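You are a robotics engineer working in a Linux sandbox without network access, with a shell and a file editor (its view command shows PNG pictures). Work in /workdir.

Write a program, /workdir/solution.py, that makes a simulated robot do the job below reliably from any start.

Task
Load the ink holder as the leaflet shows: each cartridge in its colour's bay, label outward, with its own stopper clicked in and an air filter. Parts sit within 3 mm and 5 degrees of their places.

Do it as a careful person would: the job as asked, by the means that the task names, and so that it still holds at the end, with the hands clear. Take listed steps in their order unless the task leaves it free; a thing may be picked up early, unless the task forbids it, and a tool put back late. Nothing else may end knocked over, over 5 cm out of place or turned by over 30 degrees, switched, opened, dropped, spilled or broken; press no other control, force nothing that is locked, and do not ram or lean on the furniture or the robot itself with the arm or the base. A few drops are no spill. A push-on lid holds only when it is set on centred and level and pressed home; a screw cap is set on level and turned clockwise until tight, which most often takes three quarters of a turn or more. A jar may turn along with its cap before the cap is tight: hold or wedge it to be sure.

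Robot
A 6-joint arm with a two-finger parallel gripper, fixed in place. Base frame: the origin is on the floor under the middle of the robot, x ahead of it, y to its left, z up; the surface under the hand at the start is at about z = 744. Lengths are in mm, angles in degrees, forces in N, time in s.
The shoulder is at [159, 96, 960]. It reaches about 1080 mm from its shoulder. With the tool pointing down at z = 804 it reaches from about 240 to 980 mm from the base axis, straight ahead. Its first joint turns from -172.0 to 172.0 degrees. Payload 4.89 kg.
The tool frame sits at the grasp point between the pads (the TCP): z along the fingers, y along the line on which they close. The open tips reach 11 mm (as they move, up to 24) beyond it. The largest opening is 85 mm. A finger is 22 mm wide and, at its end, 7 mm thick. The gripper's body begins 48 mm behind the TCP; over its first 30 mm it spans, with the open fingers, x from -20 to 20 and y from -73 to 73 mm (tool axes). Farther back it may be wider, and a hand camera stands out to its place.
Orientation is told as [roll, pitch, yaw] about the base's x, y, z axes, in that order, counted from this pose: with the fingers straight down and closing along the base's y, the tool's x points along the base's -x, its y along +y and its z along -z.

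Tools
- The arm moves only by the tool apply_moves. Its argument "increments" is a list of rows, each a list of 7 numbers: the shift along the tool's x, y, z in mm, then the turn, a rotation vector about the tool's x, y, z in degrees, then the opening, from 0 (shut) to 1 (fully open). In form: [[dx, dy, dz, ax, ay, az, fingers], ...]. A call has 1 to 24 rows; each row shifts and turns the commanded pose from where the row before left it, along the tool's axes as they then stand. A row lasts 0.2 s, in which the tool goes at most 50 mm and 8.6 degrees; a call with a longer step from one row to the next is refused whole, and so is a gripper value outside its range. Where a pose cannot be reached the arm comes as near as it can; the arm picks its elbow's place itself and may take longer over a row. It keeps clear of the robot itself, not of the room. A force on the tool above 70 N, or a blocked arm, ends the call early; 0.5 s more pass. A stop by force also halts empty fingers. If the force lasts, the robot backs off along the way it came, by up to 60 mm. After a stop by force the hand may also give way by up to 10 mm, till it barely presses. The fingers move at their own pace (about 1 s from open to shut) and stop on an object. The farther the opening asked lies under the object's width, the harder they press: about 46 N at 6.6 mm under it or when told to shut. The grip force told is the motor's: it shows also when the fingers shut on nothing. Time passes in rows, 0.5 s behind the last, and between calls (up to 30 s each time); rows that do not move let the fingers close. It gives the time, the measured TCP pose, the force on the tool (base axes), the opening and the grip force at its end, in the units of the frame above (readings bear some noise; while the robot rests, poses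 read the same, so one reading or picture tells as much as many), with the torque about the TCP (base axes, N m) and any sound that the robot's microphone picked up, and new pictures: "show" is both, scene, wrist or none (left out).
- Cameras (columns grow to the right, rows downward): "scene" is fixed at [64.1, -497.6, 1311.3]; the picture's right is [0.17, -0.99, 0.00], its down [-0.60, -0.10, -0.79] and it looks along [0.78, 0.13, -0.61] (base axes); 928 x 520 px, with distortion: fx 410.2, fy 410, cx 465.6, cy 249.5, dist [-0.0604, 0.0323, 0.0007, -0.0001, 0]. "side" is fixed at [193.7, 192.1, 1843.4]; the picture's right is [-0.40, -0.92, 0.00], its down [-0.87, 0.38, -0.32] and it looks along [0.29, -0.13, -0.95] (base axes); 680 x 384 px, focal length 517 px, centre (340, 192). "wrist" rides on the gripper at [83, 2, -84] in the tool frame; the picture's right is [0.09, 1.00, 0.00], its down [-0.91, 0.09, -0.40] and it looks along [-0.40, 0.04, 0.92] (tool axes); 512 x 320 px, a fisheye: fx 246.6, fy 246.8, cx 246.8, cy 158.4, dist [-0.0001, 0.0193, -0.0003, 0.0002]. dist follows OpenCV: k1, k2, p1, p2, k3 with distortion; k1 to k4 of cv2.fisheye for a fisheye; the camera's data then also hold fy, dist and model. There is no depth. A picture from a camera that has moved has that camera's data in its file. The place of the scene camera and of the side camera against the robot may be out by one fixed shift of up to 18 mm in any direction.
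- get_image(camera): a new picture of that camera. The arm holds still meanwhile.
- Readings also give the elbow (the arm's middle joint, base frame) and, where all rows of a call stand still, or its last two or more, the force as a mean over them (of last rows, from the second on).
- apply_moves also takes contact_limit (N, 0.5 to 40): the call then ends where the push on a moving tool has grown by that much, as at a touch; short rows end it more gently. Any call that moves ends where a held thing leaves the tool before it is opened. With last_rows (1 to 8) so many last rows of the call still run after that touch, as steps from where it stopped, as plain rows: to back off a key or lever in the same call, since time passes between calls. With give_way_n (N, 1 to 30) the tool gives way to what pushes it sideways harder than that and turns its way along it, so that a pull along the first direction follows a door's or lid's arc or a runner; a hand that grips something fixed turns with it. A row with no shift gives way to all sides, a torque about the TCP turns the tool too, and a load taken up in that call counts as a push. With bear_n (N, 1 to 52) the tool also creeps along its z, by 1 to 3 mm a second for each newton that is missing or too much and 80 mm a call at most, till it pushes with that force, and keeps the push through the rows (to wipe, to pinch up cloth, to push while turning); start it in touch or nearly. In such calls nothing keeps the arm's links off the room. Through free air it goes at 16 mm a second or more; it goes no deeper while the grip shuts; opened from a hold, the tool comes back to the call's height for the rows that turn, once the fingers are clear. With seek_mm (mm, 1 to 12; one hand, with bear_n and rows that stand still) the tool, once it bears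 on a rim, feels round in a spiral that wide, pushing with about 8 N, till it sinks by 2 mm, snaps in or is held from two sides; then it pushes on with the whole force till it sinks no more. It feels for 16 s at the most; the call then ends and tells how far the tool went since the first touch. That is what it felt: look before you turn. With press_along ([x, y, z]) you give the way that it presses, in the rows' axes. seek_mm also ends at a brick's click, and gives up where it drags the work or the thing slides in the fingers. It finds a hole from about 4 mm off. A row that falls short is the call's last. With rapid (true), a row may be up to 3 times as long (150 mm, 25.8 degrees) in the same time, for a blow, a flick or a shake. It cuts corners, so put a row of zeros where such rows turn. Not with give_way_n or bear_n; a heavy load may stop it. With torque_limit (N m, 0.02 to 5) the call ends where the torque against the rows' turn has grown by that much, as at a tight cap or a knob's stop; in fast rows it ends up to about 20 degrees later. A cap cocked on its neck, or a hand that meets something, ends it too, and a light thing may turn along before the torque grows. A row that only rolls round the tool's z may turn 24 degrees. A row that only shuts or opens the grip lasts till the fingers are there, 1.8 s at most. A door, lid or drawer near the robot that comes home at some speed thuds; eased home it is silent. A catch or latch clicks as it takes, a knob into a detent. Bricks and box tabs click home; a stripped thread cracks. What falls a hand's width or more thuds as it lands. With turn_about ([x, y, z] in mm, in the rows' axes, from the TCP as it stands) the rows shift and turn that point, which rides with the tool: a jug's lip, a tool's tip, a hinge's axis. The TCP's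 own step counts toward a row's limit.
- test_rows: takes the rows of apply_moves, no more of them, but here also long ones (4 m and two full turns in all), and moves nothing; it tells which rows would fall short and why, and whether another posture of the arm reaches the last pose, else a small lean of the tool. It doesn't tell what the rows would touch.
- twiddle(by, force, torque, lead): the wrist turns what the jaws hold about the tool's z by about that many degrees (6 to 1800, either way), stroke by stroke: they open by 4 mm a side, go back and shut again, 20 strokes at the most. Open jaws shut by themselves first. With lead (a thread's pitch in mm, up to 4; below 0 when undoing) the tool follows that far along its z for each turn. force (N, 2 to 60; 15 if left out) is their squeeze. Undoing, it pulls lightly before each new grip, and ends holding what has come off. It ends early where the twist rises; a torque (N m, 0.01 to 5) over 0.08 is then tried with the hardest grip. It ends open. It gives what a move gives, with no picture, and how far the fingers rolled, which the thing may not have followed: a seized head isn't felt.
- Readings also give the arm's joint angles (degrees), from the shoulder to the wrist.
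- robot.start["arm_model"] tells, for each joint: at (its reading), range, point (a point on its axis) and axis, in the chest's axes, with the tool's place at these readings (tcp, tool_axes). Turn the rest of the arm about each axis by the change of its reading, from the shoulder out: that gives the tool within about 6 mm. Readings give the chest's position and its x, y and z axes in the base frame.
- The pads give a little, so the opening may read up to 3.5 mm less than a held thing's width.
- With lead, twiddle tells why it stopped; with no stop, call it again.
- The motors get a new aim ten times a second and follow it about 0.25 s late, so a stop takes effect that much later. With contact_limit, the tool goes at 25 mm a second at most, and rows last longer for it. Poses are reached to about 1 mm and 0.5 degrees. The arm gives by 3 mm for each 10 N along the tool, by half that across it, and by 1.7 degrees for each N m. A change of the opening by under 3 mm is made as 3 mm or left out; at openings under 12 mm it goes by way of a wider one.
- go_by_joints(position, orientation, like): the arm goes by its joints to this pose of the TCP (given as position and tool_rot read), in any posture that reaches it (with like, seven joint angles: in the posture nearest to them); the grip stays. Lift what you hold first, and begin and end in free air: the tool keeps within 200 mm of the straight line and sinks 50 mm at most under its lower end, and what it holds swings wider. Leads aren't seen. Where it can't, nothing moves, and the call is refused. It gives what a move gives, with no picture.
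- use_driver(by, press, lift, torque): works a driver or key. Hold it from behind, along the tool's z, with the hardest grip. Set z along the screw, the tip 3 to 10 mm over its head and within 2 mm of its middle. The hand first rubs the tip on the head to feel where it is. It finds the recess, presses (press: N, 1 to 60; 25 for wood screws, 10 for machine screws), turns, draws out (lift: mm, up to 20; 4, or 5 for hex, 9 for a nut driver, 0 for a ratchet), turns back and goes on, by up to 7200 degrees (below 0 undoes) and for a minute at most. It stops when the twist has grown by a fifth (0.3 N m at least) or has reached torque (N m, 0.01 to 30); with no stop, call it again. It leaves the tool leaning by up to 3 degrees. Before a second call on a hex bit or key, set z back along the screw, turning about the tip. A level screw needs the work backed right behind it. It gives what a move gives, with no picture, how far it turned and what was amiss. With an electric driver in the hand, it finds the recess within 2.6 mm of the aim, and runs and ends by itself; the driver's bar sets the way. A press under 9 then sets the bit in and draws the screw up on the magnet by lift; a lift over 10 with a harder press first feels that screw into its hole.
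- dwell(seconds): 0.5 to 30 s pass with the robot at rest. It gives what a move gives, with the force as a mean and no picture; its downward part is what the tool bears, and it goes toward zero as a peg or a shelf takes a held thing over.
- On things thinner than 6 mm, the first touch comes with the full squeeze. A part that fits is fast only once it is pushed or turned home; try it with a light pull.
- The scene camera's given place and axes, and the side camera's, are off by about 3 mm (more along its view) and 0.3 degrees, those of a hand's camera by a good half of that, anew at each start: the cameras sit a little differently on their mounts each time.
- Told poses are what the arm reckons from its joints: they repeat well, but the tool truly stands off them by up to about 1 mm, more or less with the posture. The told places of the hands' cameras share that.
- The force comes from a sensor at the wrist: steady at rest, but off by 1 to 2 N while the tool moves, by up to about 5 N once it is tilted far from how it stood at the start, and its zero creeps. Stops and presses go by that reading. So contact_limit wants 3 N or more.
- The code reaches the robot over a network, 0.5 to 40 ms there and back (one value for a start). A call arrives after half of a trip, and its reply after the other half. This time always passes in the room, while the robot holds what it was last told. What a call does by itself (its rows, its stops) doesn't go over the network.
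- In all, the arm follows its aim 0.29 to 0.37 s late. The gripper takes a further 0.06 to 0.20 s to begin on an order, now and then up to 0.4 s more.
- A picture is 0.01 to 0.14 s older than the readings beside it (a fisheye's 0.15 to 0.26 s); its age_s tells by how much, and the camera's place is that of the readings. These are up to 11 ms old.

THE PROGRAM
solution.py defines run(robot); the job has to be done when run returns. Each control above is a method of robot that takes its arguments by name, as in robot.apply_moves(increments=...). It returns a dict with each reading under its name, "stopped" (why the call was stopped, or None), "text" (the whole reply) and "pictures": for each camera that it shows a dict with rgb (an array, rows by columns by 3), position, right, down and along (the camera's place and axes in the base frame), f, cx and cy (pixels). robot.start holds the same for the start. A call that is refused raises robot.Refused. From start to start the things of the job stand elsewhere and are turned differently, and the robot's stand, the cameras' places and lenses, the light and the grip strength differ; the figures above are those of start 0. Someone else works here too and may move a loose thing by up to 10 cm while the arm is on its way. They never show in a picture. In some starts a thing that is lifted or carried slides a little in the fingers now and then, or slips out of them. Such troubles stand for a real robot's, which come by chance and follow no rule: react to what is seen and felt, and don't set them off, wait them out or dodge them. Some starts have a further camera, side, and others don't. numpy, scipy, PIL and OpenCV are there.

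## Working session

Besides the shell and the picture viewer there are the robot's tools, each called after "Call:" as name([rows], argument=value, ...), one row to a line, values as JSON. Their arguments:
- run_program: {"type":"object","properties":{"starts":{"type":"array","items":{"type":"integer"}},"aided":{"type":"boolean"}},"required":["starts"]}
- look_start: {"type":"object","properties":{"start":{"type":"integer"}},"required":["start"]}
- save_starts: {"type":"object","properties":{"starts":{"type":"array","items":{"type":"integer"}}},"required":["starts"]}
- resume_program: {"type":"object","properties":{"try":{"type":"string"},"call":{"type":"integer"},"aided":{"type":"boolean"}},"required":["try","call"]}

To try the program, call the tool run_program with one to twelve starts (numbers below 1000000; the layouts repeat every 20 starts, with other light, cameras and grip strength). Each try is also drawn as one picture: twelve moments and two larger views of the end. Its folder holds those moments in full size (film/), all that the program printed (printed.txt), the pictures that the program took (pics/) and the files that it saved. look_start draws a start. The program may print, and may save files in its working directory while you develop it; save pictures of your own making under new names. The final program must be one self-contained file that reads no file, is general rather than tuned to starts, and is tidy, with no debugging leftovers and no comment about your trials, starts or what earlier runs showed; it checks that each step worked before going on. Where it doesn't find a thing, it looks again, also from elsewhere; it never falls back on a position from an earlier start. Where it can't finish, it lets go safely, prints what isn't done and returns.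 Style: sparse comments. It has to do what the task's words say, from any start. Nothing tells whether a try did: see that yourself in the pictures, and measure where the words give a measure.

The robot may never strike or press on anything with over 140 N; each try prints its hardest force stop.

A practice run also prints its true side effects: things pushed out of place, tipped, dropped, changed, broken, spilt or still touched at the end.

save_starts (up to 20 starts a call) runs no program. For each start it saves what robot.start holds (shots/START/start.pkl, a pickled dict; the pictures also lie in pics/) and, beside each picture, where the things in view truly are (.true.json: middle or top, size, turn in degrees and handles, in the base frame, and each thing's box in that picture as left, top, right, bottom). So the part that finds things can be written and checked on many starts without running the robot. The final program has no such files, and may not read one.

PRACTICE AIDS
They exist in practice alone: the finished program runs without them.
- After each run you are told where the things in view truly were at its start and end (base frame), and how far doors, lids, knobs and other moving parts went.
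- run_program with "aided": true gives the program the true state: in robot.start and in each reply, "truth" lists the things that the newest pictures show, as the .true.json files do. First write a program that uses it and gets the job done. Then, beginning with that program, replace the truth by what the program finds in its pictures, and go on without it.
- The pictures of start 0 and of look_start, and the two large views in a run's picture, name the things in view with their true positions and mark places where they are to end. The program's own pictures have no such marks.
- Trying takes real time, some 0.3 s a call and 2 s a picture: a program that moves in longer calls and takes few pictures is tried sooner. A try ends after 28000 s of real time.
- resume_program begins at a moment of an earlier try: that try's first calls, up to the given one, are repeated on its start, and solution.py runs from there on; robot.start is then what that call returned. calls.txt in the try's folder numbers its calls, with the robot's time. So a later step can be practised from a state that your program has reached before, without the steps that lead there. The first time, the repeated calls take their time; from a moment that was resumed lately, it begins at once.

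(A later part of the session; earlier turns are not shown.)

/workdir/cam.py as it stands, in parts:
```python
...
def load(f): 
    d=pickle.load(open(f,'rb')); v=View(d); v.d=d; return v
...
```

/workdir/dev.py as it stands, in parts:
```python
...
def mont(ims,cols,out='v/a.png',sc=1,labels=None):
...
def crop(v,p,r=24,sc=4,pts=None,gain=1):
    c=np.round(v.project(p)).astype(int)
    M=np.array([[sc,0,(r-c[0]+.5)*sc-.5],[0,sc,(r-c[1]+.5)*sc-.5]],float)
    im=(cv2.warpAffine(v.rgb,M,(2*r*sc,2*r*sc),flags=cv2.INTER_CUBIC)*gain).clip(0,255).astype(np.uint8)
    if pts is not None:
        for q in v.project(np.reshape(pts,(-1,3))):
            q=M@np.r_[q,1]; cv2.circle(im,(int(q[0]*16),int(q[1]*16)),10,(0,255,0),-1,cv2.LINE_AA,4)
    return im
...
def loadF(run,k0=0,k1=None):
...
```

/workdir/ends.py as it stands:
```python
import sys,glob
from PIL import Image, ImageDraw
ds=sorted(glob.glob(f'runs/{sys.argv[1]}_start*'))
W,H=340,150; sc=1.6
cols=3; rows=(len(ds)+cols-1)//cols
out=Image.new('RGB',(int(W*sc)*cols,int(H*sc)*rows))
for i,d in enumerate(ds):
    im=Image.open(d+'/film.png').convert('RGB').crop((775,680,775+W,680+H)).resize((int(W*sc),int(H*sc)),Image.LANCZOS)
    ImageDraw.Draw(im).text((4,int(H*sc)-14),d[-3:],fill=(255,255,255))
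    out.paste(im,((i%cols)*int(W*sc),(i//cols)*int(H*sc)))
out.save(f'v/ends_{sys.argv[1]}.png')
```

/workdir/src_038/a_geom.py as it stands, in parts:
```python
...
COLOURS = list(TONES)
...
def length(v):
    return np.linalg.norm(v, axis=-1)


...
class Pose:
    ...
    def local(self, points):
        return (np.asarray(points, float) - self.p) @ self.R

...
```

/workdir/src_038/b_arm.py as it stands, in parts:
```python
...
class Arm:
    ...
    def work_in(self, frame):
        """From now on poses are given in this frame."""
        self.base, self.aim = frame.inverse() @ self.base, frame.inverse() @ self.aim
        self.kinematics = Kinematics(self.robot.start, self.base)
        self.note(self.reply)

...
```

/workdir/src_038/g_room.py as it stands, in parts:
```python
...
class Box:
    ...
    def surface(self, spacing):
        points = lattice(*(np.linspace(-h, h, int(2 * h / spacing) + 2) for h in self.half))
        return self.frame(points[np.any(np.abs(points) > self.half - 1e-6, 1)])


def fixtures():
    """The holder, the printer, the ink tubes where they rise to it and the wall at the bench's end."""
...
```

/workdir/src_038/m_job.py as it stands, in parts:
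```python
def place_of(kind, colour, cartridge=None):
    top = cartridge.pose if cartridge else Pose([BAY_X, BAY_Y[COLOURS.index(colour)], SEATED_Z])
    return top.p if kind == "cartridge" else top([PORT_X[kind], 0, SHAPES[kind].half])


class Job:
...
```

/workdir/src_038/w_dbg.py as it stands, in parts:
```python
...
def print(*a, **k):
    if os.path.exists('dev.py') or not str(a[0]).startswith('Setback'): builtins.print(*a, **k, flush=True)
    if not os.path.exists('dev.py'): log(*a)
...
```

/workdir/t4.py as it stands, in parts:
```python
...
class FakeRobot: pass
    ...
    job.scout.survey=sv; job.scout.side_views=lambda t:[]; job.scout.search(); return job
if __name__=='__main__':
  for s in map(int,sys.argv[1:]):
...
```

View /workdir/v/ends_038.png

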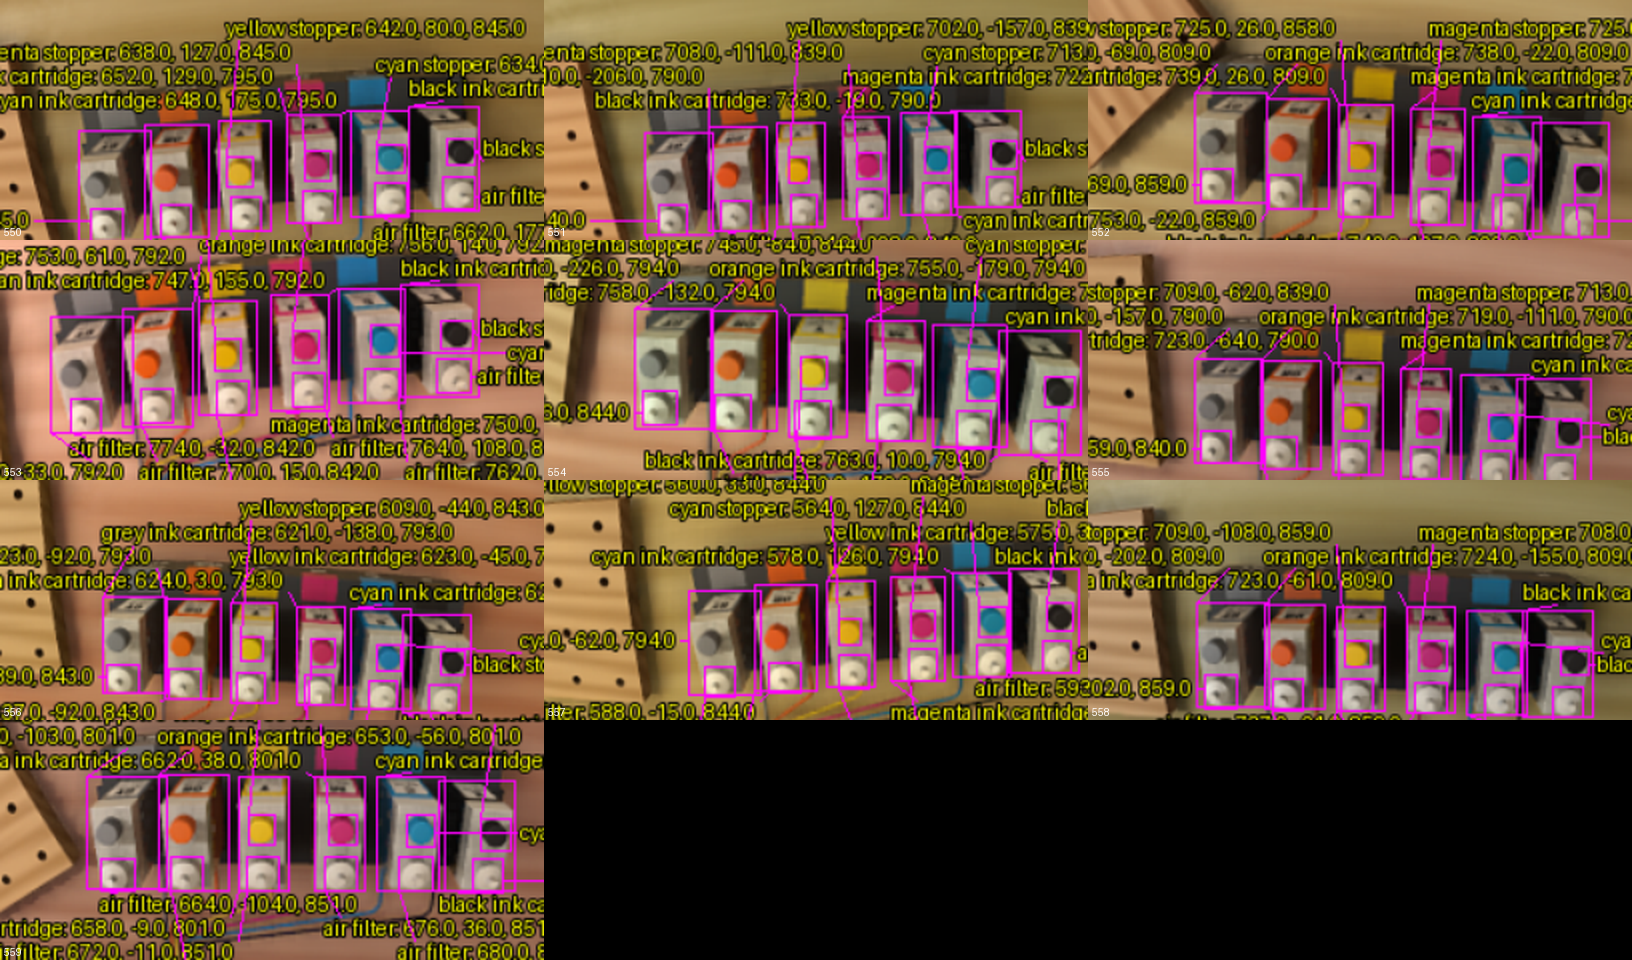

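Call:
run_program(starts=[540,541,542,543,544,545,546,547,548,549])

```text
start 540: the program ran to its end; ended at 1974 s after 954 calls; force stops 0; side effects: none; picture: runs/039_start540/film.png
truly, at the start (base frame, mm): black ink cartridge middle [398.0, -54.0, 792.0], turned -179.0 degrees; air filter middle [590.0, -17.0, 772.0], turned -105.0 degrees; cyan ink cartridge middle [553.0, 124.0, 792.0], turned 72.0 degrees; air filter middle [367.0, -329.0, 760.0], turned -72.0 degrees; magenta ink cartridge middle [605.0, 357.0, 792.0], turned 160.0 degrees; air filter middle [345.0, -273.0, 760.0], turned -126.0 degrees; yellow ink cartridge middle [704.0, 160.0, 792.0], turned -150.0 degrees; air filter middle [643.0, -577.0, 760.0], turned 111.0 degrees; orange ink cartridge middle [502.0, 260.0, 792.0], turned -115.0 degrees; air filter middle [432.0, -208.0, 760.0], turned -125.0 degrees; grey ink cartridge middle [568.0, 283.0, 792.0], turned -11.0 degrees; air filter middle [732.0, -151.0, 754.0], turned 95.0 degrees; black stopper middle [456.0, -105.0, 752.0], turned 102.0 degrees; cyan stopper middle [418.0, -383.0, 752.0], turned -139.0 degrees; magenta stopper middle [686.0, -232.0, 752.0], turned 10.0 degrees; yellow stopper middle [487.0, -23.0, 752.0], turned -61.0 degrees
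truly, at the end (base frame, mm): black ink cartridge middle [575.0, 26.0, 804.0], turned -94.0 degrees; air filter middle [587.0, -22.0, 854.0], turned 58.0 degrees; cyan ink cartridge middle [573.0, -21.0, 804.0], turned -94.0 degrees; air filter middle [577.0, -163.0, 854.0], turned -71.0 degrees; magenta ink cartridge middle [569.0, -69.0, 804.0], turned -93.0 degrees; air filter middle [581.0, -116.0, 854.0], turned -126.0 degrees; yellow ink cartridge middle [566.0, -115.0, 804.0], turned -93.0 degrees; air filter middle [575.0, -211.0, 854.0], turned 112.0 degrees; orange ink cartridge middle [563.0, -162.0, 804.0], turned -93.0 degrees; air filter middle [589.0, 25.0, 854.0], turned -125.0 degrees; grey ink cartridge middle [560.0, -209.0, 804.0], turned -93.0 degrees; air filter middle [584.0, -70.0, 854.0], turned 150.0 degrees; black stopper middle [560.0, 27.0, 853.0], turned 144.0 degrees; cyan stopper middle [558.0, -20.0, 853.0], turned 142.0 degrees; magenta stopper middle [555.0, -68.0, 853.0], turned -161.0 degrees; yellow stopper middle [552.0, -115.0, 853.0], turned 171.0 degrees
Setback: the fingers met something.
Setback: the fingers met something.
Setback: the fingers met something.
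Setback: the fingers met something.
The holder is loaded.

start 541: the program ran to its end; ended at 1485 s after 737 calls; force stops 0; side effects: none; picture: runs/039_start541/film.png
truly, at the start (base frame, mm): black ink cartridge middle [604.0, 126.0, 788.0], turned -15.0 degrees; air filter middle [620.0, -154.0, 756.0], turned 85.0 degrees; cyan ink cartridge middle [845.0, 437.0, 788.0], turned -178.0 degrees; air filter middle [894.0, 27.0, 756.0], turned -71.0 degrees; magenta ink cartridge middle [746.0, 459.0, 788.0], turned 65.0 degrees; air filter middle [885.0, 236.0, 756.0], turned 40.0 degrees; yellow ink cartridge middle [556.0, 354.0, 788.0], turned 68.0 degrees; air filter middle [542.0, 97.0, 756.0], turned 26.0 degrees; orange ink cartridge middle [592.0, 223.0, 788.0], turned -12.0 degrees; air filter middle [896.0, -166.0, 756.0], turned -4.0 degrees; grey ink cartridge middle [731.0, 571.0, 788.0], turned 34.0 degrees; air filter middle [811.0, 178.0, 756.0], turned -85.0 degrees; black stopper middle [767.0, -186.0, 748.0], turned -129.0 degrees; cyan stopper middle [744.0, 61.0, 760.0], turned 13.0 degrees; magenta stopper middle [661.0, -245.0, 748.0], turned -135.0 degrees; yellow stopper middle [807.0, -14.0, 748.0], turned 67.0 degrees
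truly, at the end (base frame, mm): black ink cartridge middle [727.0, 298.0, 800.0], turned -84.0 degrees; air filter middle [761.0, 112.0, 850.0], turned 85.0 degrees; cyan ink cartridge middle [731.0, 252.0, 800.0], turned -84.0 degrees; air filter middle [755.0, 160.0, 850.0], turned -70.0 degrees; magenta ink cartridge middle [736.0, 205.0, 800.0], turned -84.0 degrees; air filter middle [746.0, 253.0, 850.0], turned 40.0 degrees; yellow ink cartridge middle [741.0, 159.0, 800.0], turned -84.0 degrees; air filter middle [751.0, 207.0, 850.0], turned 27.0 degrees; orange ink cartridge middle [747.0, 111.0, 800.0], turned -84.0 degrees; air filter middle [765.0, 66.0, 850.0], turned -3.0 degrees; grey ink cartridge middle [751.0, 65.0, 800.0], turned -84.0 degrees; air filter middle [741.0, 300.0, 850.0], turned 110.0 degrees; black stopper middle [712.0, 297.0, 850.0], turned -125.0 degrees; cyan stopper middle [717.0, 250.0, 850.0], turned 178.0 degrees; magenta stopper middle [722.0, 204.0, 850.0], turned -139.0 degrees; yellow stopper middle [727.0, 157.0, 850.0], turned 144.0 degrees
Setback: there is no room to grip a stopper.
The holder is loaded.

start 542: the program ran to its end; ended at 1430 s after 617 calls; force stops 0; side effects: none; picture: runs/039_start542/film.png
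truly, at the start (base frame, mm): black ink cartridge middle [539.0, 271.0, 786.0], turned 20.0 degrees; air filter middle [699.0, -190.0, 754.0], turned -147.0 degrees; cyan ink cartridge middle [649.0, 359.0, 786.0], turned 69.0 degrees; air filter middle [717.0, -223.0, 748.0], turned -124.0 degrees; magenta ink cartridge middle [530.0, 195.0, 786.0], turned -175.0 degrees; air filter middle [741.0, -374.0, 754.0], turned 167.0 degrees; yellow ink cartridge middle [491.0, 405.0, 786.0], turned -174.0 degrees; air filter middle [551.0, -161.0, 754.0], turned -63.0 degrees; orange ink cartridge middle [732.0, 230.0, 786.0], turned 1.0 degrees; air filter middle [768.0, -202.0, 754.0], turned 101.0 degrees; grey ink cartridge middle [619.0, 234.0, 786.0], turned -164.0 degrees; air filter middle [704.0, -116.0, 754.0], turned 154.0 degrees; black stopper middle [477.0, -59.0, 746.0], turned -172.0 degrees; cyan stopper middle [440.0, 13.0, 746.0], turned 16.0 degrees; magenta stopper middle [504.0, -170.0, 746.0], turned 70.0 degrees; yellow stopper middle [724.0, -298.0, 746.0], turned -149.0 degrees
truly, at the end (base frame, mm): black ink cartridge middle [628.0, 92.0, 798.0], turned -92.0 degrees; air filter middle [699.0, -190.0, 754.0], turned -147.0 degrees; cyan ink cartridge middle [627.0, 45.0, 798.0], turned -92.0 degrees; air filter middle [717.0, -223.0, 748.0], turned -124.0 degrees; magenta ink cartridge middle [626.0, -2.0, 798.0], turned -92.0 degrees; air filter middle [741.0, -374.0, 754.0], turned 167.0 degrees; yellow ink cartridge middle [623.0, -49.0, 798.0], turned -92.0 degrees; air filter middle [551.0, -161.0, 754.0], turned -63.0 degrees; orange ink cartridge middle [622.0, -96.0, 798.0], turned -92.0 degrees; air filter middle [768.0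, -202.0, 754.0], turned 101.0 degrees; grey ink cartridge middle [785.0, 69.0, 769.0], turned 179.0 degrees; air filter middle [704.0, -116.0, 754.0], turned 154.0 degrees; black stopper middle [477.0, -59.0, 746.0], turned -172.0 degrees; cyan stopper middle [440.0, 13.0, 746.0], turned 16.0 degrees; magenta stopper middle [463.0, -148.0, 746.0], turned -97.0 degrees; yellow stopper middle [724.0, -298.0, 746.0], turned -149.0 degrees
Setback: it slipped out of the fingers.
Setback: it slipped out of the fingers.
Not done: cartridge for grey; filter for black, cyan, magenta, yellow, orange, grey; stopper for black, cyan, magenta, yellow, orange, grey.

start 543: the program ran to its end; ended at 2172 s after 1015 calls; force stops 0; side effects: none; picture: runs/039_start543/film.png
truly, at the start (base frame, mm): black ink cartridge middle [515.0, 232.0, 782.0], turned -108.0 degrees; air filter middle [510.0, -9.0, 750.0], turned 179.0 degrees; cyan ink cartridge middle [709.0, 344.0, 782.0], turned 153.0 degrees; air filter middle [770.0, -5.0, 750.0], turned 20.0 degrees; magenta ink cartridge middle [700.0, 202.0, 782.0], turned -73.0 degrees; air filter middle [700.0, -68.0, 750.0], turned -24.0 degrees; yellow ink cartridge middle [422.0, 148.0, 782.0], turned -84.0 degrees; air filter middle [509.0, -114.0, 750.0], turned 96.0 degrees; orange ink cartridge middle [801.0, -18.0, 782.0], turned 24.0 degrees; air filter middle [768.0, -232.0, 750.0], turned 114.0 degrees; grey ink cartridge middle [615.0, 431.0, 782.0], turned 23.0 degrees; air filter middle [764.0, -295.0, 750.0], turned 42.0 degrees; black stopper middle [529.0, -418.0, 742.0], turned -87.0 degrees; cyan stopper middle [470.0, -141.0, 742.0], turned 93.0 degrees; magenta stopper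 middle [764.0, -347.0, 742.0], turned 92.0 degrees; yellow stopper middle [696.0, -397.0, 742.0], turned 127.0 degrees
truly, at the end (base frame, mm): black ink cartridge middle [617.0, 91.0, 794.0], turned -88.0 degrees; air filter middle [634.0, 44.0, 844.0], turned 178.0 degrees; cyan ink cartridge middle [620.0, 43.0, 794.0], turned -88.0 degrees; air filter middle [643.0, -144.0, 844.0], turned -11.0 degrees; magenta ink cartridge middle [622.0, -3.0, 794.0], turned -88.0 degrees; air filter middle [632.0, 92.0, 844.0], turned -24.0 degrees; yellow ink cartridge middle [624.0, -50.0, 794.0], turned -87.0 degrees; air filter middle [636.0, -2.0, 844.0], turned 97.0 degrees; orange ink cartridge middle [626.0, -98.0, 794.0], turned -87.0 degrees; air filter middle [638.0, -50.0, 844.0], turned 114.0 degrees; grey ink cartridge middle [628.0, -145.0, 794.0], turned -87.0 degrees; air filter middle [641.0, -97.0, 844.0], turned 42.0 degrees; black stopper middle [603.0, 90.0, 843.0], turned -133.0 degrees; cyan stopper middle [605.0, 43.0, 843.0], turned -4.0 degrees; magenta stopper middle [607.0, -4.0, 843.0], turned 172.0 degrees; yellow stopper middle [609.0, -51.0, 843.0], turned -141.0 degrees
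Setback: it slipped out of the fingers.
Setback: it slipped out of the fingers.
Setback: it has slid in the fingers.
Setback: it slipped out of the fingers.
The holder is loaded.

start 544: the program ran to its end; ended at 1605 s after 747 calls; force stops 0; side effects: none; picture: runs/039_start544/film.png
truly, at the start (base frame, mm): black ink cartridge middle [698.0, 100.0, 792.0], turned -82.0 degrees; air filter middle [619.0, -90.0, 760.0], turned 5.0 degrees; cyan ink cartridge middle [726.0, 195.0, 792.0], turned -102.0 degrees; air filter middle [756.0, -254.0, 760.0], turned -178.0 degrees; magenta ink cartridge middle [639.0, 309.0, 792.0], turned 99.0 degrees; air filter middle [807.0, -471.0, 760.0], turned 11.0 degrees; yellow ink cartridge middle [773.0, 85.0, 792.0], turned 167.0 degrees; air filter middle [584.0, -184.0, 760.0], turned -76.0 degrees; orange ink cartridge middle [867.0, 210.0, 792.0], turned 177.0 degrees; air filter middle [846.0, -295.0, 760.0], turned -35.0 degrees; grey ink cartridge middle [577.0, -11.0, 792.0], turned 64.0 degrees; air filter middle [835.0, -242.0, 760.0], turned 76.0 degrees; black stopper middle [561.0, -476.0, 752.0], turned 56.0 degrees; cyan stopper middle [546.0, -416.0, 752.0], turned 37.0 degrees; magenta stopper middle [571.0, -256.0, 752.0], turned -38.0 degrees; yellow stopper middle [747.0, -145.0, 752.0], turned -15.0 degrees
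truly, at the end (base frame, mm): black ink cartridge middle [701.0, 25.0, 804.0], turned -92.0 degrees; air filter middle [714.0, -22.0, 854.0], turned 6.0 degrees; cyan ink cartridge middle [699.0, -21.0, 804.0], turned -92.0 degrees; air filter middle [716.0, 25.0, 854.0], turned 167.0 degrees; magenta ink cartridge middle [698.0, -69.0, 804.0], turned -93.0 degrees; air filter middle [707.0, -211.0, 854.0], turned 11.0 degrees; yellow ink cartridge middle [696.0, -115.0, 804.0], turned -92.0 degrees; air filter middle [712.0, -70.0, 854.0], turned -77.0 degrees; orange ink cartridge middle [693.0, -162.0, 804.0], turned -92.0 degrees; air filter middle [708.0, -163.0, 854.0], turned -33.0 degrees; grey ink cartridge middle [692.0, -210.0, 804.0], turned -92.0 degrees; air filter middle [711.0, -116.0, 854.0], turned 60.0 degrees; black stopper middle [687.0, 26.0, 854.0], turned 175.0 degrees; cyan stopper middle [685.0, -21.0, 854.0], turned 158.0 degrees; magenta stopper middle [683.0, -68.0, 854.0], turned 179.0 degrees; yellow stopper middle [682.0, -115.0, 854.0], turned 98.0 degrees
The holder is loaded.

start 545: the program ran to its end; ended at 1574 s after 758 calls; force stops 0; side effects: none; picture: runs/039_start545/film.png
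truly, at the start (base frame, mm): black ink cartridge middle [797.0, 171.0, 787.0], turned 127.0 degrees; air filter middle [823.0, -224.0, 755.0], turned 83.0 degrees; cyan ink cartridge middle [510.0, -52.0, 787.0], turned -16.0 degrees; air filter middle [757.0, -147.0, 755.0], turned 110.0 degrees; magenta ink cartridge middle [786.0, 265.0, 787.0], turned -72.0 degrees; air filter middle [714.0, -156.0, 755.0], turned -104.0 degrees; yellow ink cartridge middle [531.0, 171.0, 787.0], turned 105.0 degrees; air filter middle [817.0, -162.0, 755.0], turned -114.0 degrees; orange ink cartridge middle [559.0, 351.0, 787.0], turned 176.0 degrees; air filter middle [517.0, -233.0, 755.0], turned 19.0 degrees; grey ink cartridge middle [816.0, 66.0, 787.0], turned 153.0 degrees; air filter middle [689.0, -426.0, 755.0], turned -82.0 degrees; black stopper middle [648.0, -377.0, 747.0], turned -112.0 degrees; cyan stopper middle [519.0, -350.0, 747.0], turned -56.0 degrees; magenta stopper middle [591.0, -12.0, 747.0], turned -140.0 degrees; yellow stopper middle [720.0, 28.0, 747.0], turned -60.0 degrees
truly, at the end (base frame, mm): black ink cartridge middle [661.0, 134.0, 799.0], turned -88.0 degrees; air filter middle [680.0, -7.0, 849.0], turned 83.0 degrees; cyan ink cartridge middle [664.0, 86.0, 799.0], turned -88.0 degrees; air filter middle [678.0, 86.0, 849.0], turned 110.0 degrees; magenta ink cartridge middle [665.0, 39.0, 799.0], turned -88.0 degrees; air filter middle [675.0, 134.0, 849.0], turned -74.0 degrees; yellow ink cartridge middle [666.0, -8.0, 799.0], turned -88.0 degrees; air filter middle [680.0, 39.0, 849.0], turned -114.0 degrees; orange ink cartridge middle [668.0, -55.0, 799.0], turned -88.0 degrees; air filter middle [683.0, -55.0,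 849.0], turned 19.0 degrees; grey ink cartridge middle [670.0, -102.0, 799.0], turned -88.0 degrees; air filter middle [684.0, -102.0, 849.0], turned -83.0 degrees; black stopper middle [646.0, 133.0, 849.0], turned -142.0 degrees; cyan stopper middle [649.0, 85.0, 849.0], turned -178.0 degrees; magenta stopper middle [651.0, 39.0, 849.0], turned -171.0 degrees; yellow stopper middle [651.0, -8.0, 849.0], turned -126.0 degrees
The holder is loaded.

start 546: the program ran to its end; ended at 1789 s after 858 calls; force stops 0; side effects: none; picture: runs/039_start546/film.png
truly, at the start (base frame, mm): black ink cartridge middle [433.0, 446.0, 787.0], turned 77.0 degrees; air filter middle [770.0, -93.0, 755.0], turned 5.0 degrees; cyan ink cartridge middle [679.0, 403.0, 787.0], turned 124.0 degrees; air filter middle [721.0, 72.0, 749.0], turned -66.0 degrees; magenta ink cartridge middle [735.0, 353.0, 787.0], turned -152.0 degrees; air filter middle [705.0, -28.0, 755.0], turned -21.0 degrees; yellow ink cartridge middle [748.0, 242.0, 787.0], turned -11.0 degrees; air filter middle [490.0, -10.0, 755.0], turned -94.0 degrees; orange ink cartridge middle [503.0, 238.0, 787.0], turned -131.0 degrees; air filter middle [798.0, -196.0, 755.0], turned -32.0 degrees; grey ink cartridge middle [583.0, 590.0, 787.0], turned -24.0 degrees; air filter middle [495.0, 80.0, 755.0], turned 52.0 degrees; black stopper middle [511.0, 154.0, 747.0], turned -74.0 degrees; cyan stopper middle [715.0, -232.0, 747.0], turned -41.0 degrees; magenta stopper middle [725.0, -270.0, 747.0], turned -87.0 degrees; yellow stopper middle [559.0, 121.0, 747.0], turned -87.0 degrees
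truly, at the end (base frame, mm): black ink cartridge middle [606.0, 239.0, 799.0], turned -83.0 degrees; air filter middle [643.0, 54.0, 849.0], turned 4.0 degrees; cyan ink cartridge middle [612.0, 193.0, 799.0], turned -83.0 degrees; air filter middle [627.0, 194.0, 850.0], turned -57.0 degrees; magenta ink cartridge middle [618.0, 146.0, 799.0], turned -83.0 degrees; air filter middle [620.0, 241.0, 849.0], turned -20.0 degrees; yellow ink cartridge middle [623.0, 99.0, 799.0], turned -83.0 degrees; air filter middle [637.0, 101.0, 849.0], turned -94.0 degrees; orange ink cartridge middle [628.0, 52.0, 799.0], turned -83.0 degrees; air filter middle [648.0, 7.0, 849.0], turned -32.0 degrees; grey ink cartridge middle [633.0, 5.0, 799.0], turned -83.0 degrees; air filter middle [632.0, 147.0, 849.0], turned -23.0 degrees; black stopper middle [592.0, 238.0, 849.0], turned -129.0 degrees; cyan stopper middle [597.0, 191.0, 849.0], turned 48.0 degrees; magenta stopper middle [603.0, 144.0, 849.0], turned 151.0 degrees; yellow stopper middle [608.0, 98.0, 849.0], turned 144.0 degrees
Setback: it slipped out of the fingers.
The holder is loaded.

start 547: the program ran to its end; ended at 2024 s after 931 calls; force stops 0; side effects: none; picture: runs/039_start547/film.png
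truly, at the start (base frame, mm): black ink cartridge middle [858.0, 13.0, 789.0], turned -154.0 degrees; air filter middle [536.0, -280.0, 757.0], turned 163.0 degrees; cyan ink cartridge middle [665.0, 257.0, 789.0], turned -83.0 degrees; air filter middle [832.0, -172.0, 757.0], turned -154.0 degrees; magenta ink cartridge middle [601.0, 358.0, 789.0], turned -108.0 degrees; air filter middle [533.0, -394.0, 757.0], turned 87.0 degrees; yellow ink cartridge middle [486.0, 174.0, 789.0], turned 16.0 degrees; air filter middle [682.0, -237.0, 757.0], turned 116.0 degrees; orange ink cartridge middle [790.0, 239.0, 789.0], turned -49.0 degrees; air filter middle [599.0, -186.0, 757.0], turned -88.0 degrees; grey ink cartridge middle [801.0, 360.0, 789.0], turned 59.0 degrees; air filter middle [799.0, -39.0, 753.0], turned 149.0 degrees; black stopper middle [590.0, -384.0, 749.0], turned 10.0 degrees; cyan stopper middle [754.0, -48.0, 749.0], turned -32.0 degrees; magenta stopper middle [798.0, -389.0, 749.0], turned 122.0 degrees; yellow stopper middle [858.0, -63.0, 749.0], turned 85.0 degrees
truly, at the end (base frame, mm): black ink cartridge middle [684.0, 107.0, 801.0], turned -87.0 degrees; air filter middle [709.0, -81.0, 851.0], turned 163.0 degrees; cyan ink cartridge middle [687.0, 60.0, 801.0], turned -87.0 degrees; air filter middle [704.0, 13.0, 851.0], turned -154.0 degrees; magenta ink cartridge middle [690.0, 12.0, 801.0], turned -87.0 degrees; air filter middle [712.0, -127.0, 851.0], turned 87.0 degrees; yellow ink cartridge middle [692.0, -34.0, 801.0], turned -87.0 degrees; air filter middle [707.0, -34.0, 851.0], turned -170.0 degrees; orange ink cartridge middle [695.0, -81.0, 801.0], turned -87.0 degrees; air filter middle [698.0, 108.0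, 851.0], turned -88.0 degrees; grey ink cartridge middle [698.0, -128.0, 801.0], turned -87.0 degrees; air filter middle [702.0, 60.0, 851.0], turned -98.0 degrees; black stopper middle [669.0, 106.0, 851.0], turned -176.0 degrees; cyan stopper middle [672.0, 59.0, 851.0], turned -4.0 degrees; magenta stopper middle [675.0, 11.0, 851.0], turned 162.0 degrees; yellow stopper middle [678.0, -35.0, 851.0], turned 171.0 degrees
Setback: the fingers met something.
Setback: the cartridge did not reach its bay's floor.
The holder is loaded.

start 548: the program ran to its end; ended at 2010 s after 922 calls; force stops 0; side effects: none; picture: runs/039_start548/film.png
truly, at the start (base frame, mm): black ink cartridge middle [498.0, 73.0, 787.0], turned 76.0 degrees; air filter middle [515.0, -122.0, 755.0], turned 132.0 degrees; cyan ink cartridge middle [795.0, -17.0, 787.0], turned -136.0 degrees; air filter middle [540.0, -485.0, 755.0], turned -10.0 degrees; magenta ink cartridge middle [690.0, 257.0, 787.0], turned -71.0 degrees; air filter middle [830.0, -598.0, 755.0], turned 41.0 degrees; yellow ink cartridge middle [450.0, -82.0, 787.0], turned 3.0 degrees; air filter middle [838.0, -457.0, 755.0], turned -54.0 degrees; orange ink cartridge middle [640.0, 135.0, 787.0], turned -113.0 degrees; air filter middle [489.0, -317.0, 755.0], turned 110.0 degrees; grey ink cartridge middle [525.0, -1.0, 787.0], turned -146.0 degrees; air filter middle [634.0, -365.0, 755.0], turned -40.0 degrees; black stopper middle [610.0, -249.0, 747.0], turned 170.0 degrees; cyan stopper middle [825.0, -343.0, 747.0], turned -12.0 degrees; magenta stopper middle [822.0, -500.0, 747.0], turned -149.0 degrees; yellow stopper middle [707.0, -343.0, 747.0], turned -108.0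 degrees
truly, at the end (base frame, mm): black ink cartridge middle [660.0, -55.0, 799.0], turned -86.0 degrees; air filter middle [678.0, -101.0, 850.0], turned 138.0 degrees; cyan ink cartridge middle [663.0, -102.0, 799.0], turned -86.0 degrees; air filter middle [688.0, -242.0, 850.0], turned -10.0 degrees; magenta ink cartridge middle [667.0, -149.0, 799.0], turned -86.0 degrees; air filter middle [691.0, -288.0, 849.0], turned 55.0 degrees; yellow ink cartridge middle [670.0, -195.0, 799.0], turned -86.0 degrees; air filter middle [685.0, -195.0, 849.0], turned -53.0 degrees; orange ink cartridge middle [674.0, -242.0, 799.0], turned -86.0 degrees; air filter middle [682.0, -148.0, 850.0], turned 110.0 degrees; grey ink cartridge middle [677.0, -289.0, 799.0], turned -86.0 degrees; air filter middle [675.0, -54.0, 849.0], turned 35.0 degrees; black stopper middle [646.0, -56.0, 849.0], turned 155.0 degrees; cyan stopper middle [649.0, -103.0, 849.0], turned -141.0 degrees; magenta stopper middle [652.0, -150.0, 849.0], turned -175.0 degrees; yellow stopper middle [656.0, -197.0, 849.0], turned -176.0 degrees
Setback: it slipped out of the fingers.
Setback: it slipped out of the fingers.
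Setback: it slipped out of the fingers.
The holder is loaded.

start 549: the program ran to its end; ended at 1897 s after 900 calls; force stops 0; side effects: none; picture: runs/039_start549/film.png
truly, at the start (base frame, mm): black ink cartridge middle [716.0, 265.0, 779.0], turned -66.0 degrees; air filter middle [814.0, -37.0, 741.0], turned 2.0 degrees; cyan ink cartridge middle [733.0, 357.0, 779.0], turned -92.0 degrees; air filter middle [917.0, -226.0, 747.0], turned 97.0 degrees; magenta ink cartridge middle [843.0, 335.0, 779.0], turned 71.0 degrees; air filter middle [913.0, -315.0, 747.0], turned 172.0 degrees; yellow ink cartridge middle [643.0, 257.0, 779.0], turned 13.0 degrees; air filter middle [801.0, 18.0, 741.0], turned 26.0 degrees; orange ink cartridge middle [829.0, 208.0, 779.0], turned 74.0 degrees; air filter middle [819.0, -400.0, 747.0], turned 15.0 degrees; grey ink cartridge middle [602.0, -23.0, 779.0], turned 44.0 degrees; air filter middle [910.0, -175.0, 747.0], turned 120.0 degrees; black stopper middle [654.0, -377.0, 739.0], turned -18.0 degrees; cyan stopper middle [856.0, -171.0, 739.0], turned 122.0 degrees; magenta stopper middle [876.0, -119.0, 739.0], turned -138.0 degrees; yellow stopper middle [909.0, 1.0, 739.0], turned 74.0 degrees
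truly, at the end (base frame, mm): black ink cartridge middle [737.0, 131.0, 791.0], turned -85.0 degrees; air filter middle [756.0, 85.0, 841.0], turned 139.0 degrees; cyan ink cartridge middle [741.0, 85.0, 791.0], turned -85.0 degrees; air filter middle [760.0, 39.0, 841.0], turned 97.0 degrees; magenta ink cartridge middle [746.0, 38.0, 791.0], turned -85.0 degrees; air filter middle [768.0, -55.0, 841.0], turned 172.0 degrees; yellow ink cartridge middle [750.0, -9.0, 791.0], turned -85.0 degrees; air filter middle [764.0, -8.0, 841.0], turned 121.0 degrees; orange ink cartridge middle [754.0, -56.0, 791.0], turned -85.0 degrees; air filter middle [772.0, -101.0, 841.0], turned 16.0 degrees; grey ink cartridge middle [758.0, -103.0, 791.0], turned -85.0 degrees; air filter middle [752.0, 133.0, 841.0], turned 119.0 degrees; black stopper middle [722.0, 130.0, 841.0], turned -174.0 degrees; cyan stopper middle [727.0, 83.0, 841.0], turned 123.0 degrees; magenta stopper middle [731.0, 37.0, 841.0], turned -4.0 degrees; yellow stopper middle [735.0, -10.0, 841.0], turned -165.0 degrees
Setback: the fingers met something.
The holder is loaded.
```

```bash
cd /workdir && md5sum solution.py final_038.py; python ends.py 039
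```

```text
2c4b7e92294fca158b624592b9ca6f61  solution.py
2c4b7e92294fca158b624592b9ca6f61  final_038.py
```

View /workdir/runs/039_start542/film.png

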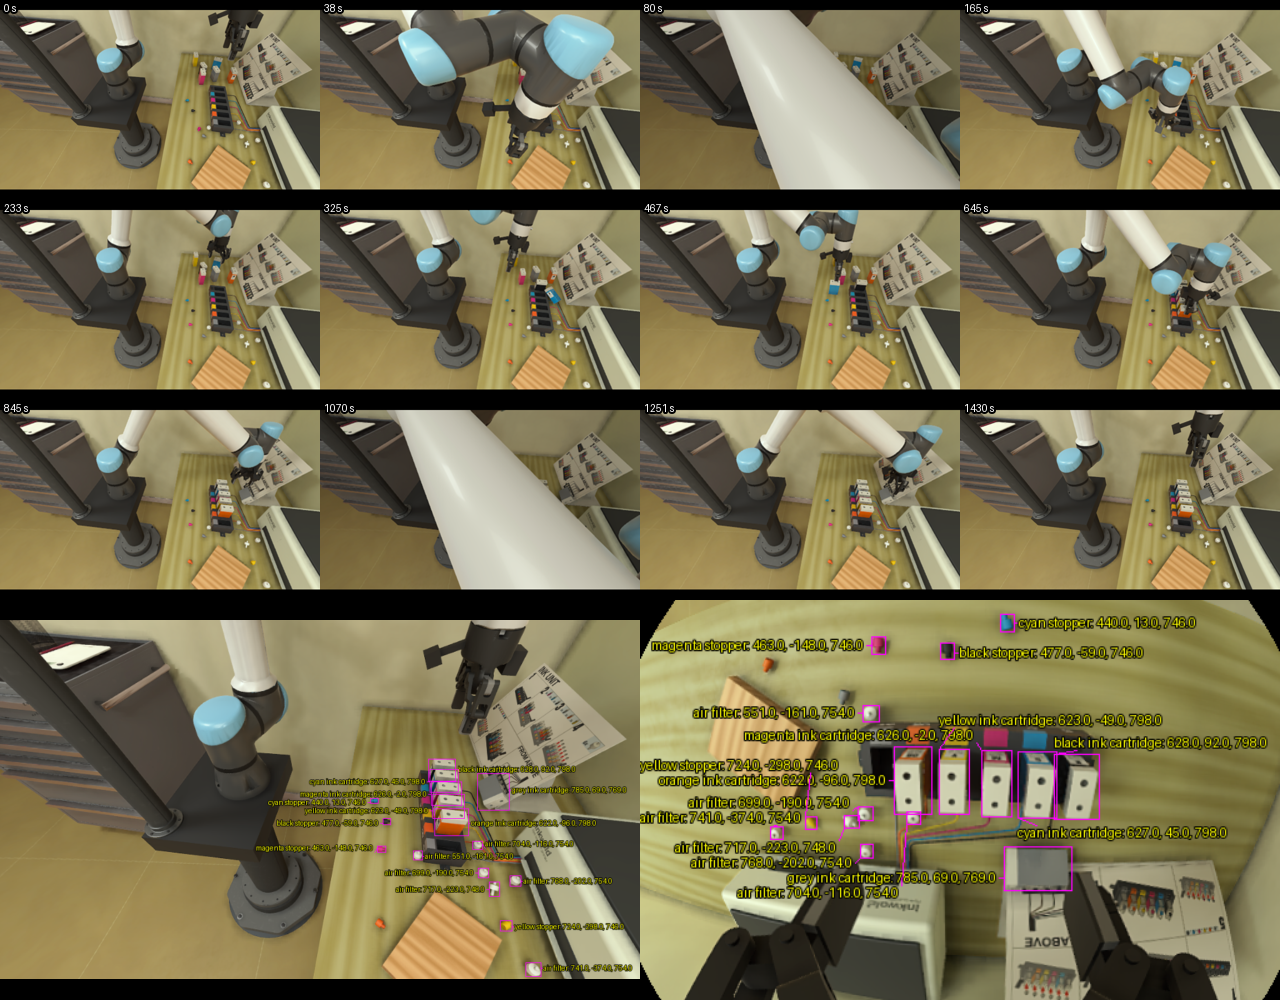

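```bash
cd /workdir && cat > t21.py <<'E'
from t4 import *
def surveys(V):
    runs=[];cur=[]
    for v in V+[None]:
        if v is not None and abs(v.tool.p[2]-230)<3: cur.append(v)
        else:
            while len(cur)>10: runs.append(cur[:21]); cur=cur[21:]
            cur=[]
    return runs
def worldF(run,layout):
    V=loadF(run); runs=surveys(V)
    r=FakeRobot(); r.start=pickle.load(open(f'shots/{layout}/start.pkl','rb')); job=Job(r)
    job.arm.work_in(V[0].H); job.arm.mount=V[0].mount
    def search(n):
        S=runs[n]
        def sv(): job.scout.surveys+=1; return S
        job.scout.survey=sv; job.scout.side_views=lambda t:V[V.index(S[-1])+1:][:3]; job.scout.search()
    search(0)
    return job,V,runs,search
def w542():
    job,V,runs,search=worldF('039_start542',2)
    for t in job.room.things:
        if t.kind=='cartridge' and t.colour in COLOURS[:5]: t.pose=Pose(place_of('cartridge',t.colour)); t.done=True
    return job,V,runs,search
if __name__=='__main__':
    job,V,runs,search=w542(); print([(len(r),r[0].file[-13:-10],r[-1].file[-13:-10]) for r in runs]); 
    true=V[0].H.local(np.array([785,69,769.])); print('true',true)
    print([(v.file[-13:-10],*np.round(v.pose.p).astype(int).tolist()) for v in V[V.index(runs[2][0]):] if not any(v in r for r in runs)])
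    job.scout.note_parts=lambda v:None
    for n in range(2,len(runs)): search(n)
    leaf=job.room.fixed[len(fixtures())]
    N=sorted(runs[2],key=lambda v:length(v.pose.p-true))[:4]
    mont([crop(v,true,70,2,leaf.surface(12)) for v in N],4)
E
python t21.py | cut -c1-700 | grep -v -E "fits" | cut -c1-600
```

```text
   0 board [ -23.7 -340.9   21.5] 54.92 0.94 leaflet [166. 262.   4.]
   0 sides [-89.5 293.2  95. ] [ 2.5 13.5 16.3 11.7 12.4  9. ]
   0 search [('c', 'yellow', -143, 426, 95, 0), ('c', 'grey', -8, 260, 95, 0), ('c', 'magenta', -96, 217, 95, 0), ('c', 'cyan', 17, 386, 95, 0), ('c', 'black', -89, 293, 95, 0), ('c', 'orange', 104, 260, 95, 0), ('f', None, 156, -170, 18, 0), ('f', None, 87, -162, 18, 0), ('s', 'cyan', -175, 33, 8, 90), ('f', None, 89, -86, 18, 0), ('s', 'magenta', -107, -145, 8, 90), ('s', 'yellow', 113, -269, 9, 74), ('f', None, 136, -344, 18, 0), ('f', None, -62, -138, 18, 0), ('s', 'black', -143, -39, 8, 90), ('s', 'orange', -146, -304, 8, 90), ('f', None, 107, -191, 12, 57), ('s', 'grey', -87, -180, 8, 90
[(21, '022', '072'), (21, '174', '218'), (21, '371', '413'), (21, '440', '481'), (21, '507', '548'), (21, '558', '599'), (21, '624', '665')]
true [163.9 100.6  29.8]
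[('417', 82, 100, 187), ('419', 164, 183, 188), ('423', 165, 18, 187), ('431', 27, 123, 190), ('434', 110, 41, 188), ('437', 108, 206, 188), ('485', 82, 100, 188), ('487', 164, 184, 187), ('491', 164, 18, 188), ('498', 26, 123, 190), ('500', 110, 40, 187), ('503', 109, 207, 187), ('552', -11, 58, 209), ('554', 18, 170, 209), ('556', 103, 28, 208), ('603', 83, 99, 187), ('605', 165, 184, 187), ('609', 165, 18, 186), ('616', 27, 123, 190), ('618', 109, 206, 188), ('621', 110, 40, 188), ('669', -115, 38, 220), ('671', -34, 120, 220), ('673', -34, -44, 220)]
   0 fallen? [150. 108.  14.] 0.28 [161.8  54.6  30.6] [-0. -1. -0.] [-0.3 -0.  -0.1]
   0 fallen? [ 78. -36.  14.] 0.33 [ 87.2 -13.   93.1] [-0.3  0.6  0.7] None
   0 fallen? [150. 112.  28.] 0.36 [165.3  53.1  29. ] [ 0. -1. -0.] [-0.3 -0.  -0.1]
   0 fallen? [-38.  36.  28.] 0.29 [-36.3  36.5 105.8] [-0.1  0.2  1. ] [-0.4  0.5 -0.3]
   0 search [('c', 'grey', 165, 53, 29, 91)]
   0 fallen? [150. 108.  14.] 0.29 [160.9  52.9  29.6] [ 0. -1. -0.] [-0.2 -0.  -0.1]
   0 fallen? [152. -68.  14.] 0.30 [149.5 -85.2  19.2] [ 0.4 -0.7 -0.6] [ 0. -0.  0.]
   0 fallen? [150. 104.  28.] 0.27 [163.8  54.2  23.1] [ 0. -1. -0.] [-0.2 -0.  -0.1]
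   0 fallen? [ 174. -176.   28.] 0.30 [ 142.3 -241.4   98.1] [-0.5 -0.5  0.7] None
   0 search [('c', 'grey', 161, 53, 30, 90)]
   0 fallen? [150. 108.  14.] 0.31 [161.4  51.6  28.2] [-0.  -1.   0.1] [-0.3 -0.  -0.1]
   0 fallen? [154. -70.  14.] 0.28 [141.3 -98.8  48.5] [ 0.1 -1.   0.2] None
   0 fallen? [150. 100.  28.] 0.29 [161.3  51.8  29.3] [-0.  -1.   0.1] [-0.3 -0.  -0.1]
   0 fallen? [-38.  36.  28.] 0.33 [-17.1  24.6  29.9] [ 0.1  0.  -1. ] None
   0 search [('c', 'grey', 161, 52, 28, 84)]
   0 fallen? [150. 104.  14.] 0.41 [164.1  53.   29.9] [ 0. -1.  0.] [-0.2 -0.  -0.1]
   0 fallen? [ 78. -50.  14.] 0.26 [ 74.8 -67.6 106.6] [-0.2 -0.6  0.8] [-0.1  0.   0.1]
   0 fallen? [146. 104.  28.] 0.39 [164.5  53.6  30.7] [ 0. -1.  0.] [-0.2 -0.  -0.1]
   0 fallen? [-40. -12.  28.] 0.24 [-41.1  39.4  65.2] [-0.  1.  0.] [-0.1 -1.1  0.7]
   0 search [('c', 'grey', 164, 53, 30, 90)]
   0 fallen? [150. 108.  14.] 0.28 [161.3  52.4  27.1] [-0.  -1.   0.1] [-0.2 -0.  -0.1]
   0 fallen? [ 78. -36.  14.] 0.34 [ 87.3 -12.5  91.5] [-0.3  0.6  0.7] None
   0 fallen? [150. 108.  28.] 0.27 [161.   52.8  32.8] [-0.  -1.   0.2] [-0.2 -0.  -0.1]
   0 fallen? [-38.  36.  28.] 0.28 [-36.1  35.8 102.4] [-0.1  0.2  1. ] [-0.2  0.7 -0.4]
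   0 search [('c', 'grey', 161, 52, 27, 85)]
```

View /workdir/v/a.png

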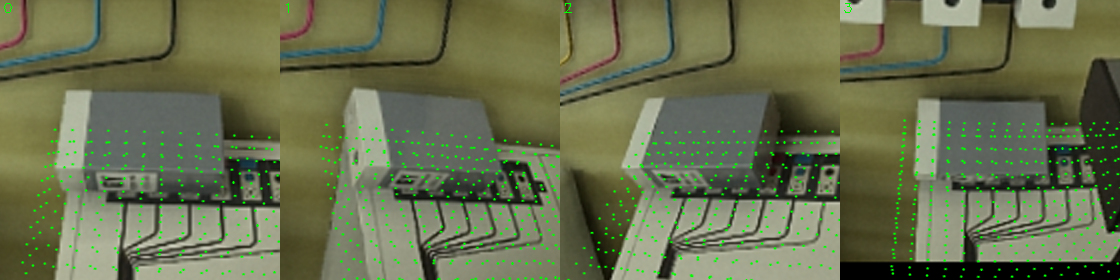

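```bash
cd /workdir && grep -h "board" runs/0{28,30,31,34}_start*/log.txt | sed 's/.*leaflet//' | sort | uniq -c | sort -k3 -n | tr '\n' ';'; echo; for d in runs/0{28,30,31,34}_start*; do s=${d##*start}; echo "$((s%20)) $(grep -h board $d/log.txt | sed 's/.*leaflet//')"; done | sort -n | uniq | tr '\n' ';'; grep -n -A22 "^def climb" src/*.py | cut -d- -f3- ; grep -n -A12 "^def hidden\|^def nearest_views\|^def overlooked" src/*.py | cut -d- -f3-
```

```text
      1  [224. 172.   4.];      1  [216. 174.   4.];      1  [212. 176.   4.];      1  [166. 178.   4.];      1  [202. 180.   4.];      1  [216. 180.   4.];      1  [224. 180.   4.];      2  [212. 180.   4.];      1  [164. 184.   4.];      1  [202. 184.   4.];      1  [204. 184.   4.];      1  [164. 186.   4.];      1  [216. 186.   4.];      1  [224. 186.   4.];      1  [164. 188.   4.];      1  [204. 188.   4.];      1  [164. 192.   4.];      1  [206. 192.   4.];      1  [218. 192.   4.];      1  [216. 198.   4.];      1  [220. 200.   4.];      1  [190. 202.   4.];      1  [218. 202.   4.];      1  [206. 214.   4.];      3  [216. 216.   4.];      2  [204. 218.   4.];      1  [194. 220.   4.];      2  [214. 220.   4.];      2  [216. 220.   4.];      1  [202. 224.   4.];      1  [216. 224.   4.];      1  [218. 224.   4.];      1  [216. 226.   4.];      1  [218. 228.   4.];      1  [214. 230.   4.];      2  [214. 236.   4.];      1  [202. 238.   4.];      1  [216. 256.   4.];      1  [192. 258.   4.];      1  [166. 260.   4.];      1  [194. 294.   4.];
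0  [214. 230.   4.];0  [216. 216.   4.];0  [216. 220.   4.];0  [216. 224.   4.];0  [216. 226.   4.];1  [212. 176.   4.];1  [212. 180.   4.];2  [166. 260.   4.];3  [192. 258.   4.];3  [194. 294.   4.];4  [194. 220.   4.];5  [214. 236.   4.];6  [204. 184.   4.];6  [204. 188.   4.];6  [204. 218.   4.];7  [220. 200.   4.];8  [190. 202.   4.];9  [202. 180.   4.];9  [202. 184.   4.];10  [214. 220.   4.];10  [216. 174.   4.];11  [216. 180.   4.];11  [216. 186.   4.];11  [216. 198.   4.];11  [218. 224.   4.];11  [218. 228.   4.];12  [224. 172.   4.];12  [224. 180.   4.];12  [224. 186.   4.];13  [164. 184.   4.];13  [164. 186.   4.];13  [164. 188.   4.];13  [164. 192.   4.];13  [166. 178.   4.];15  [206. 192.   4.];15  [206. 214.   4.];16  [216. 220.   4.];16  [218. 192.   4.];16  [218. 202.   4.];17  [202. 224.   4.];17  [202. 238.   4.];18  [216. 256.   4.];19  [214. 220.   4.];src/f_small.py:107:def climb(score, places, turns, scale=1.0):
    """Improves guesses, as places and unit vectors, by ever finer random steps. Gives the best (score, place, turn)."""
    random = np.random.default_rng(0)
    stages = (400, 3, 0.05), (80, 1.5, 0.12), (30, 0.8, 0.1), (10, 0.5, 0.06), (4, 0.25, 0.03), (2, 0.1, 0.015)
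    for keep, shift, swing in stages:
        places, turns = places[:keep], turns[:keep]
        for _ in range(3):
            noise = random.normal(size=(len(places) * 24, 3 + turns.shape[1]))
            noise[::24] = 0
            places = places.repeat(24, 0) + scale * shift * noise[:, :3]
            turns = unit(turns.repeat(24, 0) + swing / scale * noise[:, 3:])
            scores = score(places, turns, shift > 1)
            best = scores.reshape(-1, 24).argmax(1) + np.arange(0, len(places), 24)
            best = best[np.argsort(-scores[best])]
            places, turns = places[best], turns[best]
    return scores[best[0]], places[0], turns[0]


def fit_part(patches, shape, middles, axes, penalty):
    def score(middles, axes, rough):
        met, seen = np.mean([patch.match(shape, middles, axes, rough) for patch in patches], 0)
        return met / np.maximum(0.75 * seen + 0.25, 0.6) - penalty(middles, axes)
    return climb(score, middles, axes)
src/e_cartridge.py:18:def hidden(eye, points, boxes):
    return np.any([box.entry(eye, points) < 1 for box in boxes] + [np.zeros(np.shape(points)[:-1], bool)], 0)


src/e_cartridge.py:22:def overlooked(view, xs, ys, z, boxes=(), slope=1.0):
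    """The places of a level plane that a view looks down on steeply, with no box in between."""
    places = lattice(xs[::2], ys[::2], [z]).reshape(len(xs[::2]), -1, 3)
    seen = length((places - view.pose.p)[..., :2]) < slope * (view.pose.p[2] - z)
    seen[seen] = ~hidden(view.pose.p, places[seen], boxes)
    return seen.repeat(2, 0).repeat(2, 1)[:len(xs), :len(ys)]


src/e_cartridge.py:30:def nearest_views(views, place, radius, count, boxes=()):
    showing = [view for view in views if view.shows(view.project(circle(place, radius, 6)[:, 0])).all()
               and not hidden(view.pose.p, place + 4 * UP, boxes)]
    return sorted(showing, key=lambda view: length(view.pose.p - place))[:count]


def port_edges():
    return np.concatenate([circle([PORT_X[kind], 0, 0], PORT_RADIUS[kind], 16) for kind in PORT_X])


def top_edges():
    ports, rim = port_edges(), outline(rectangle(0, CARTRIDGE), 4, trim=3)
    return np.r_[ports, rim], np.r_[-np.ones(len(ports)), np.zeros(len(rim))]
```

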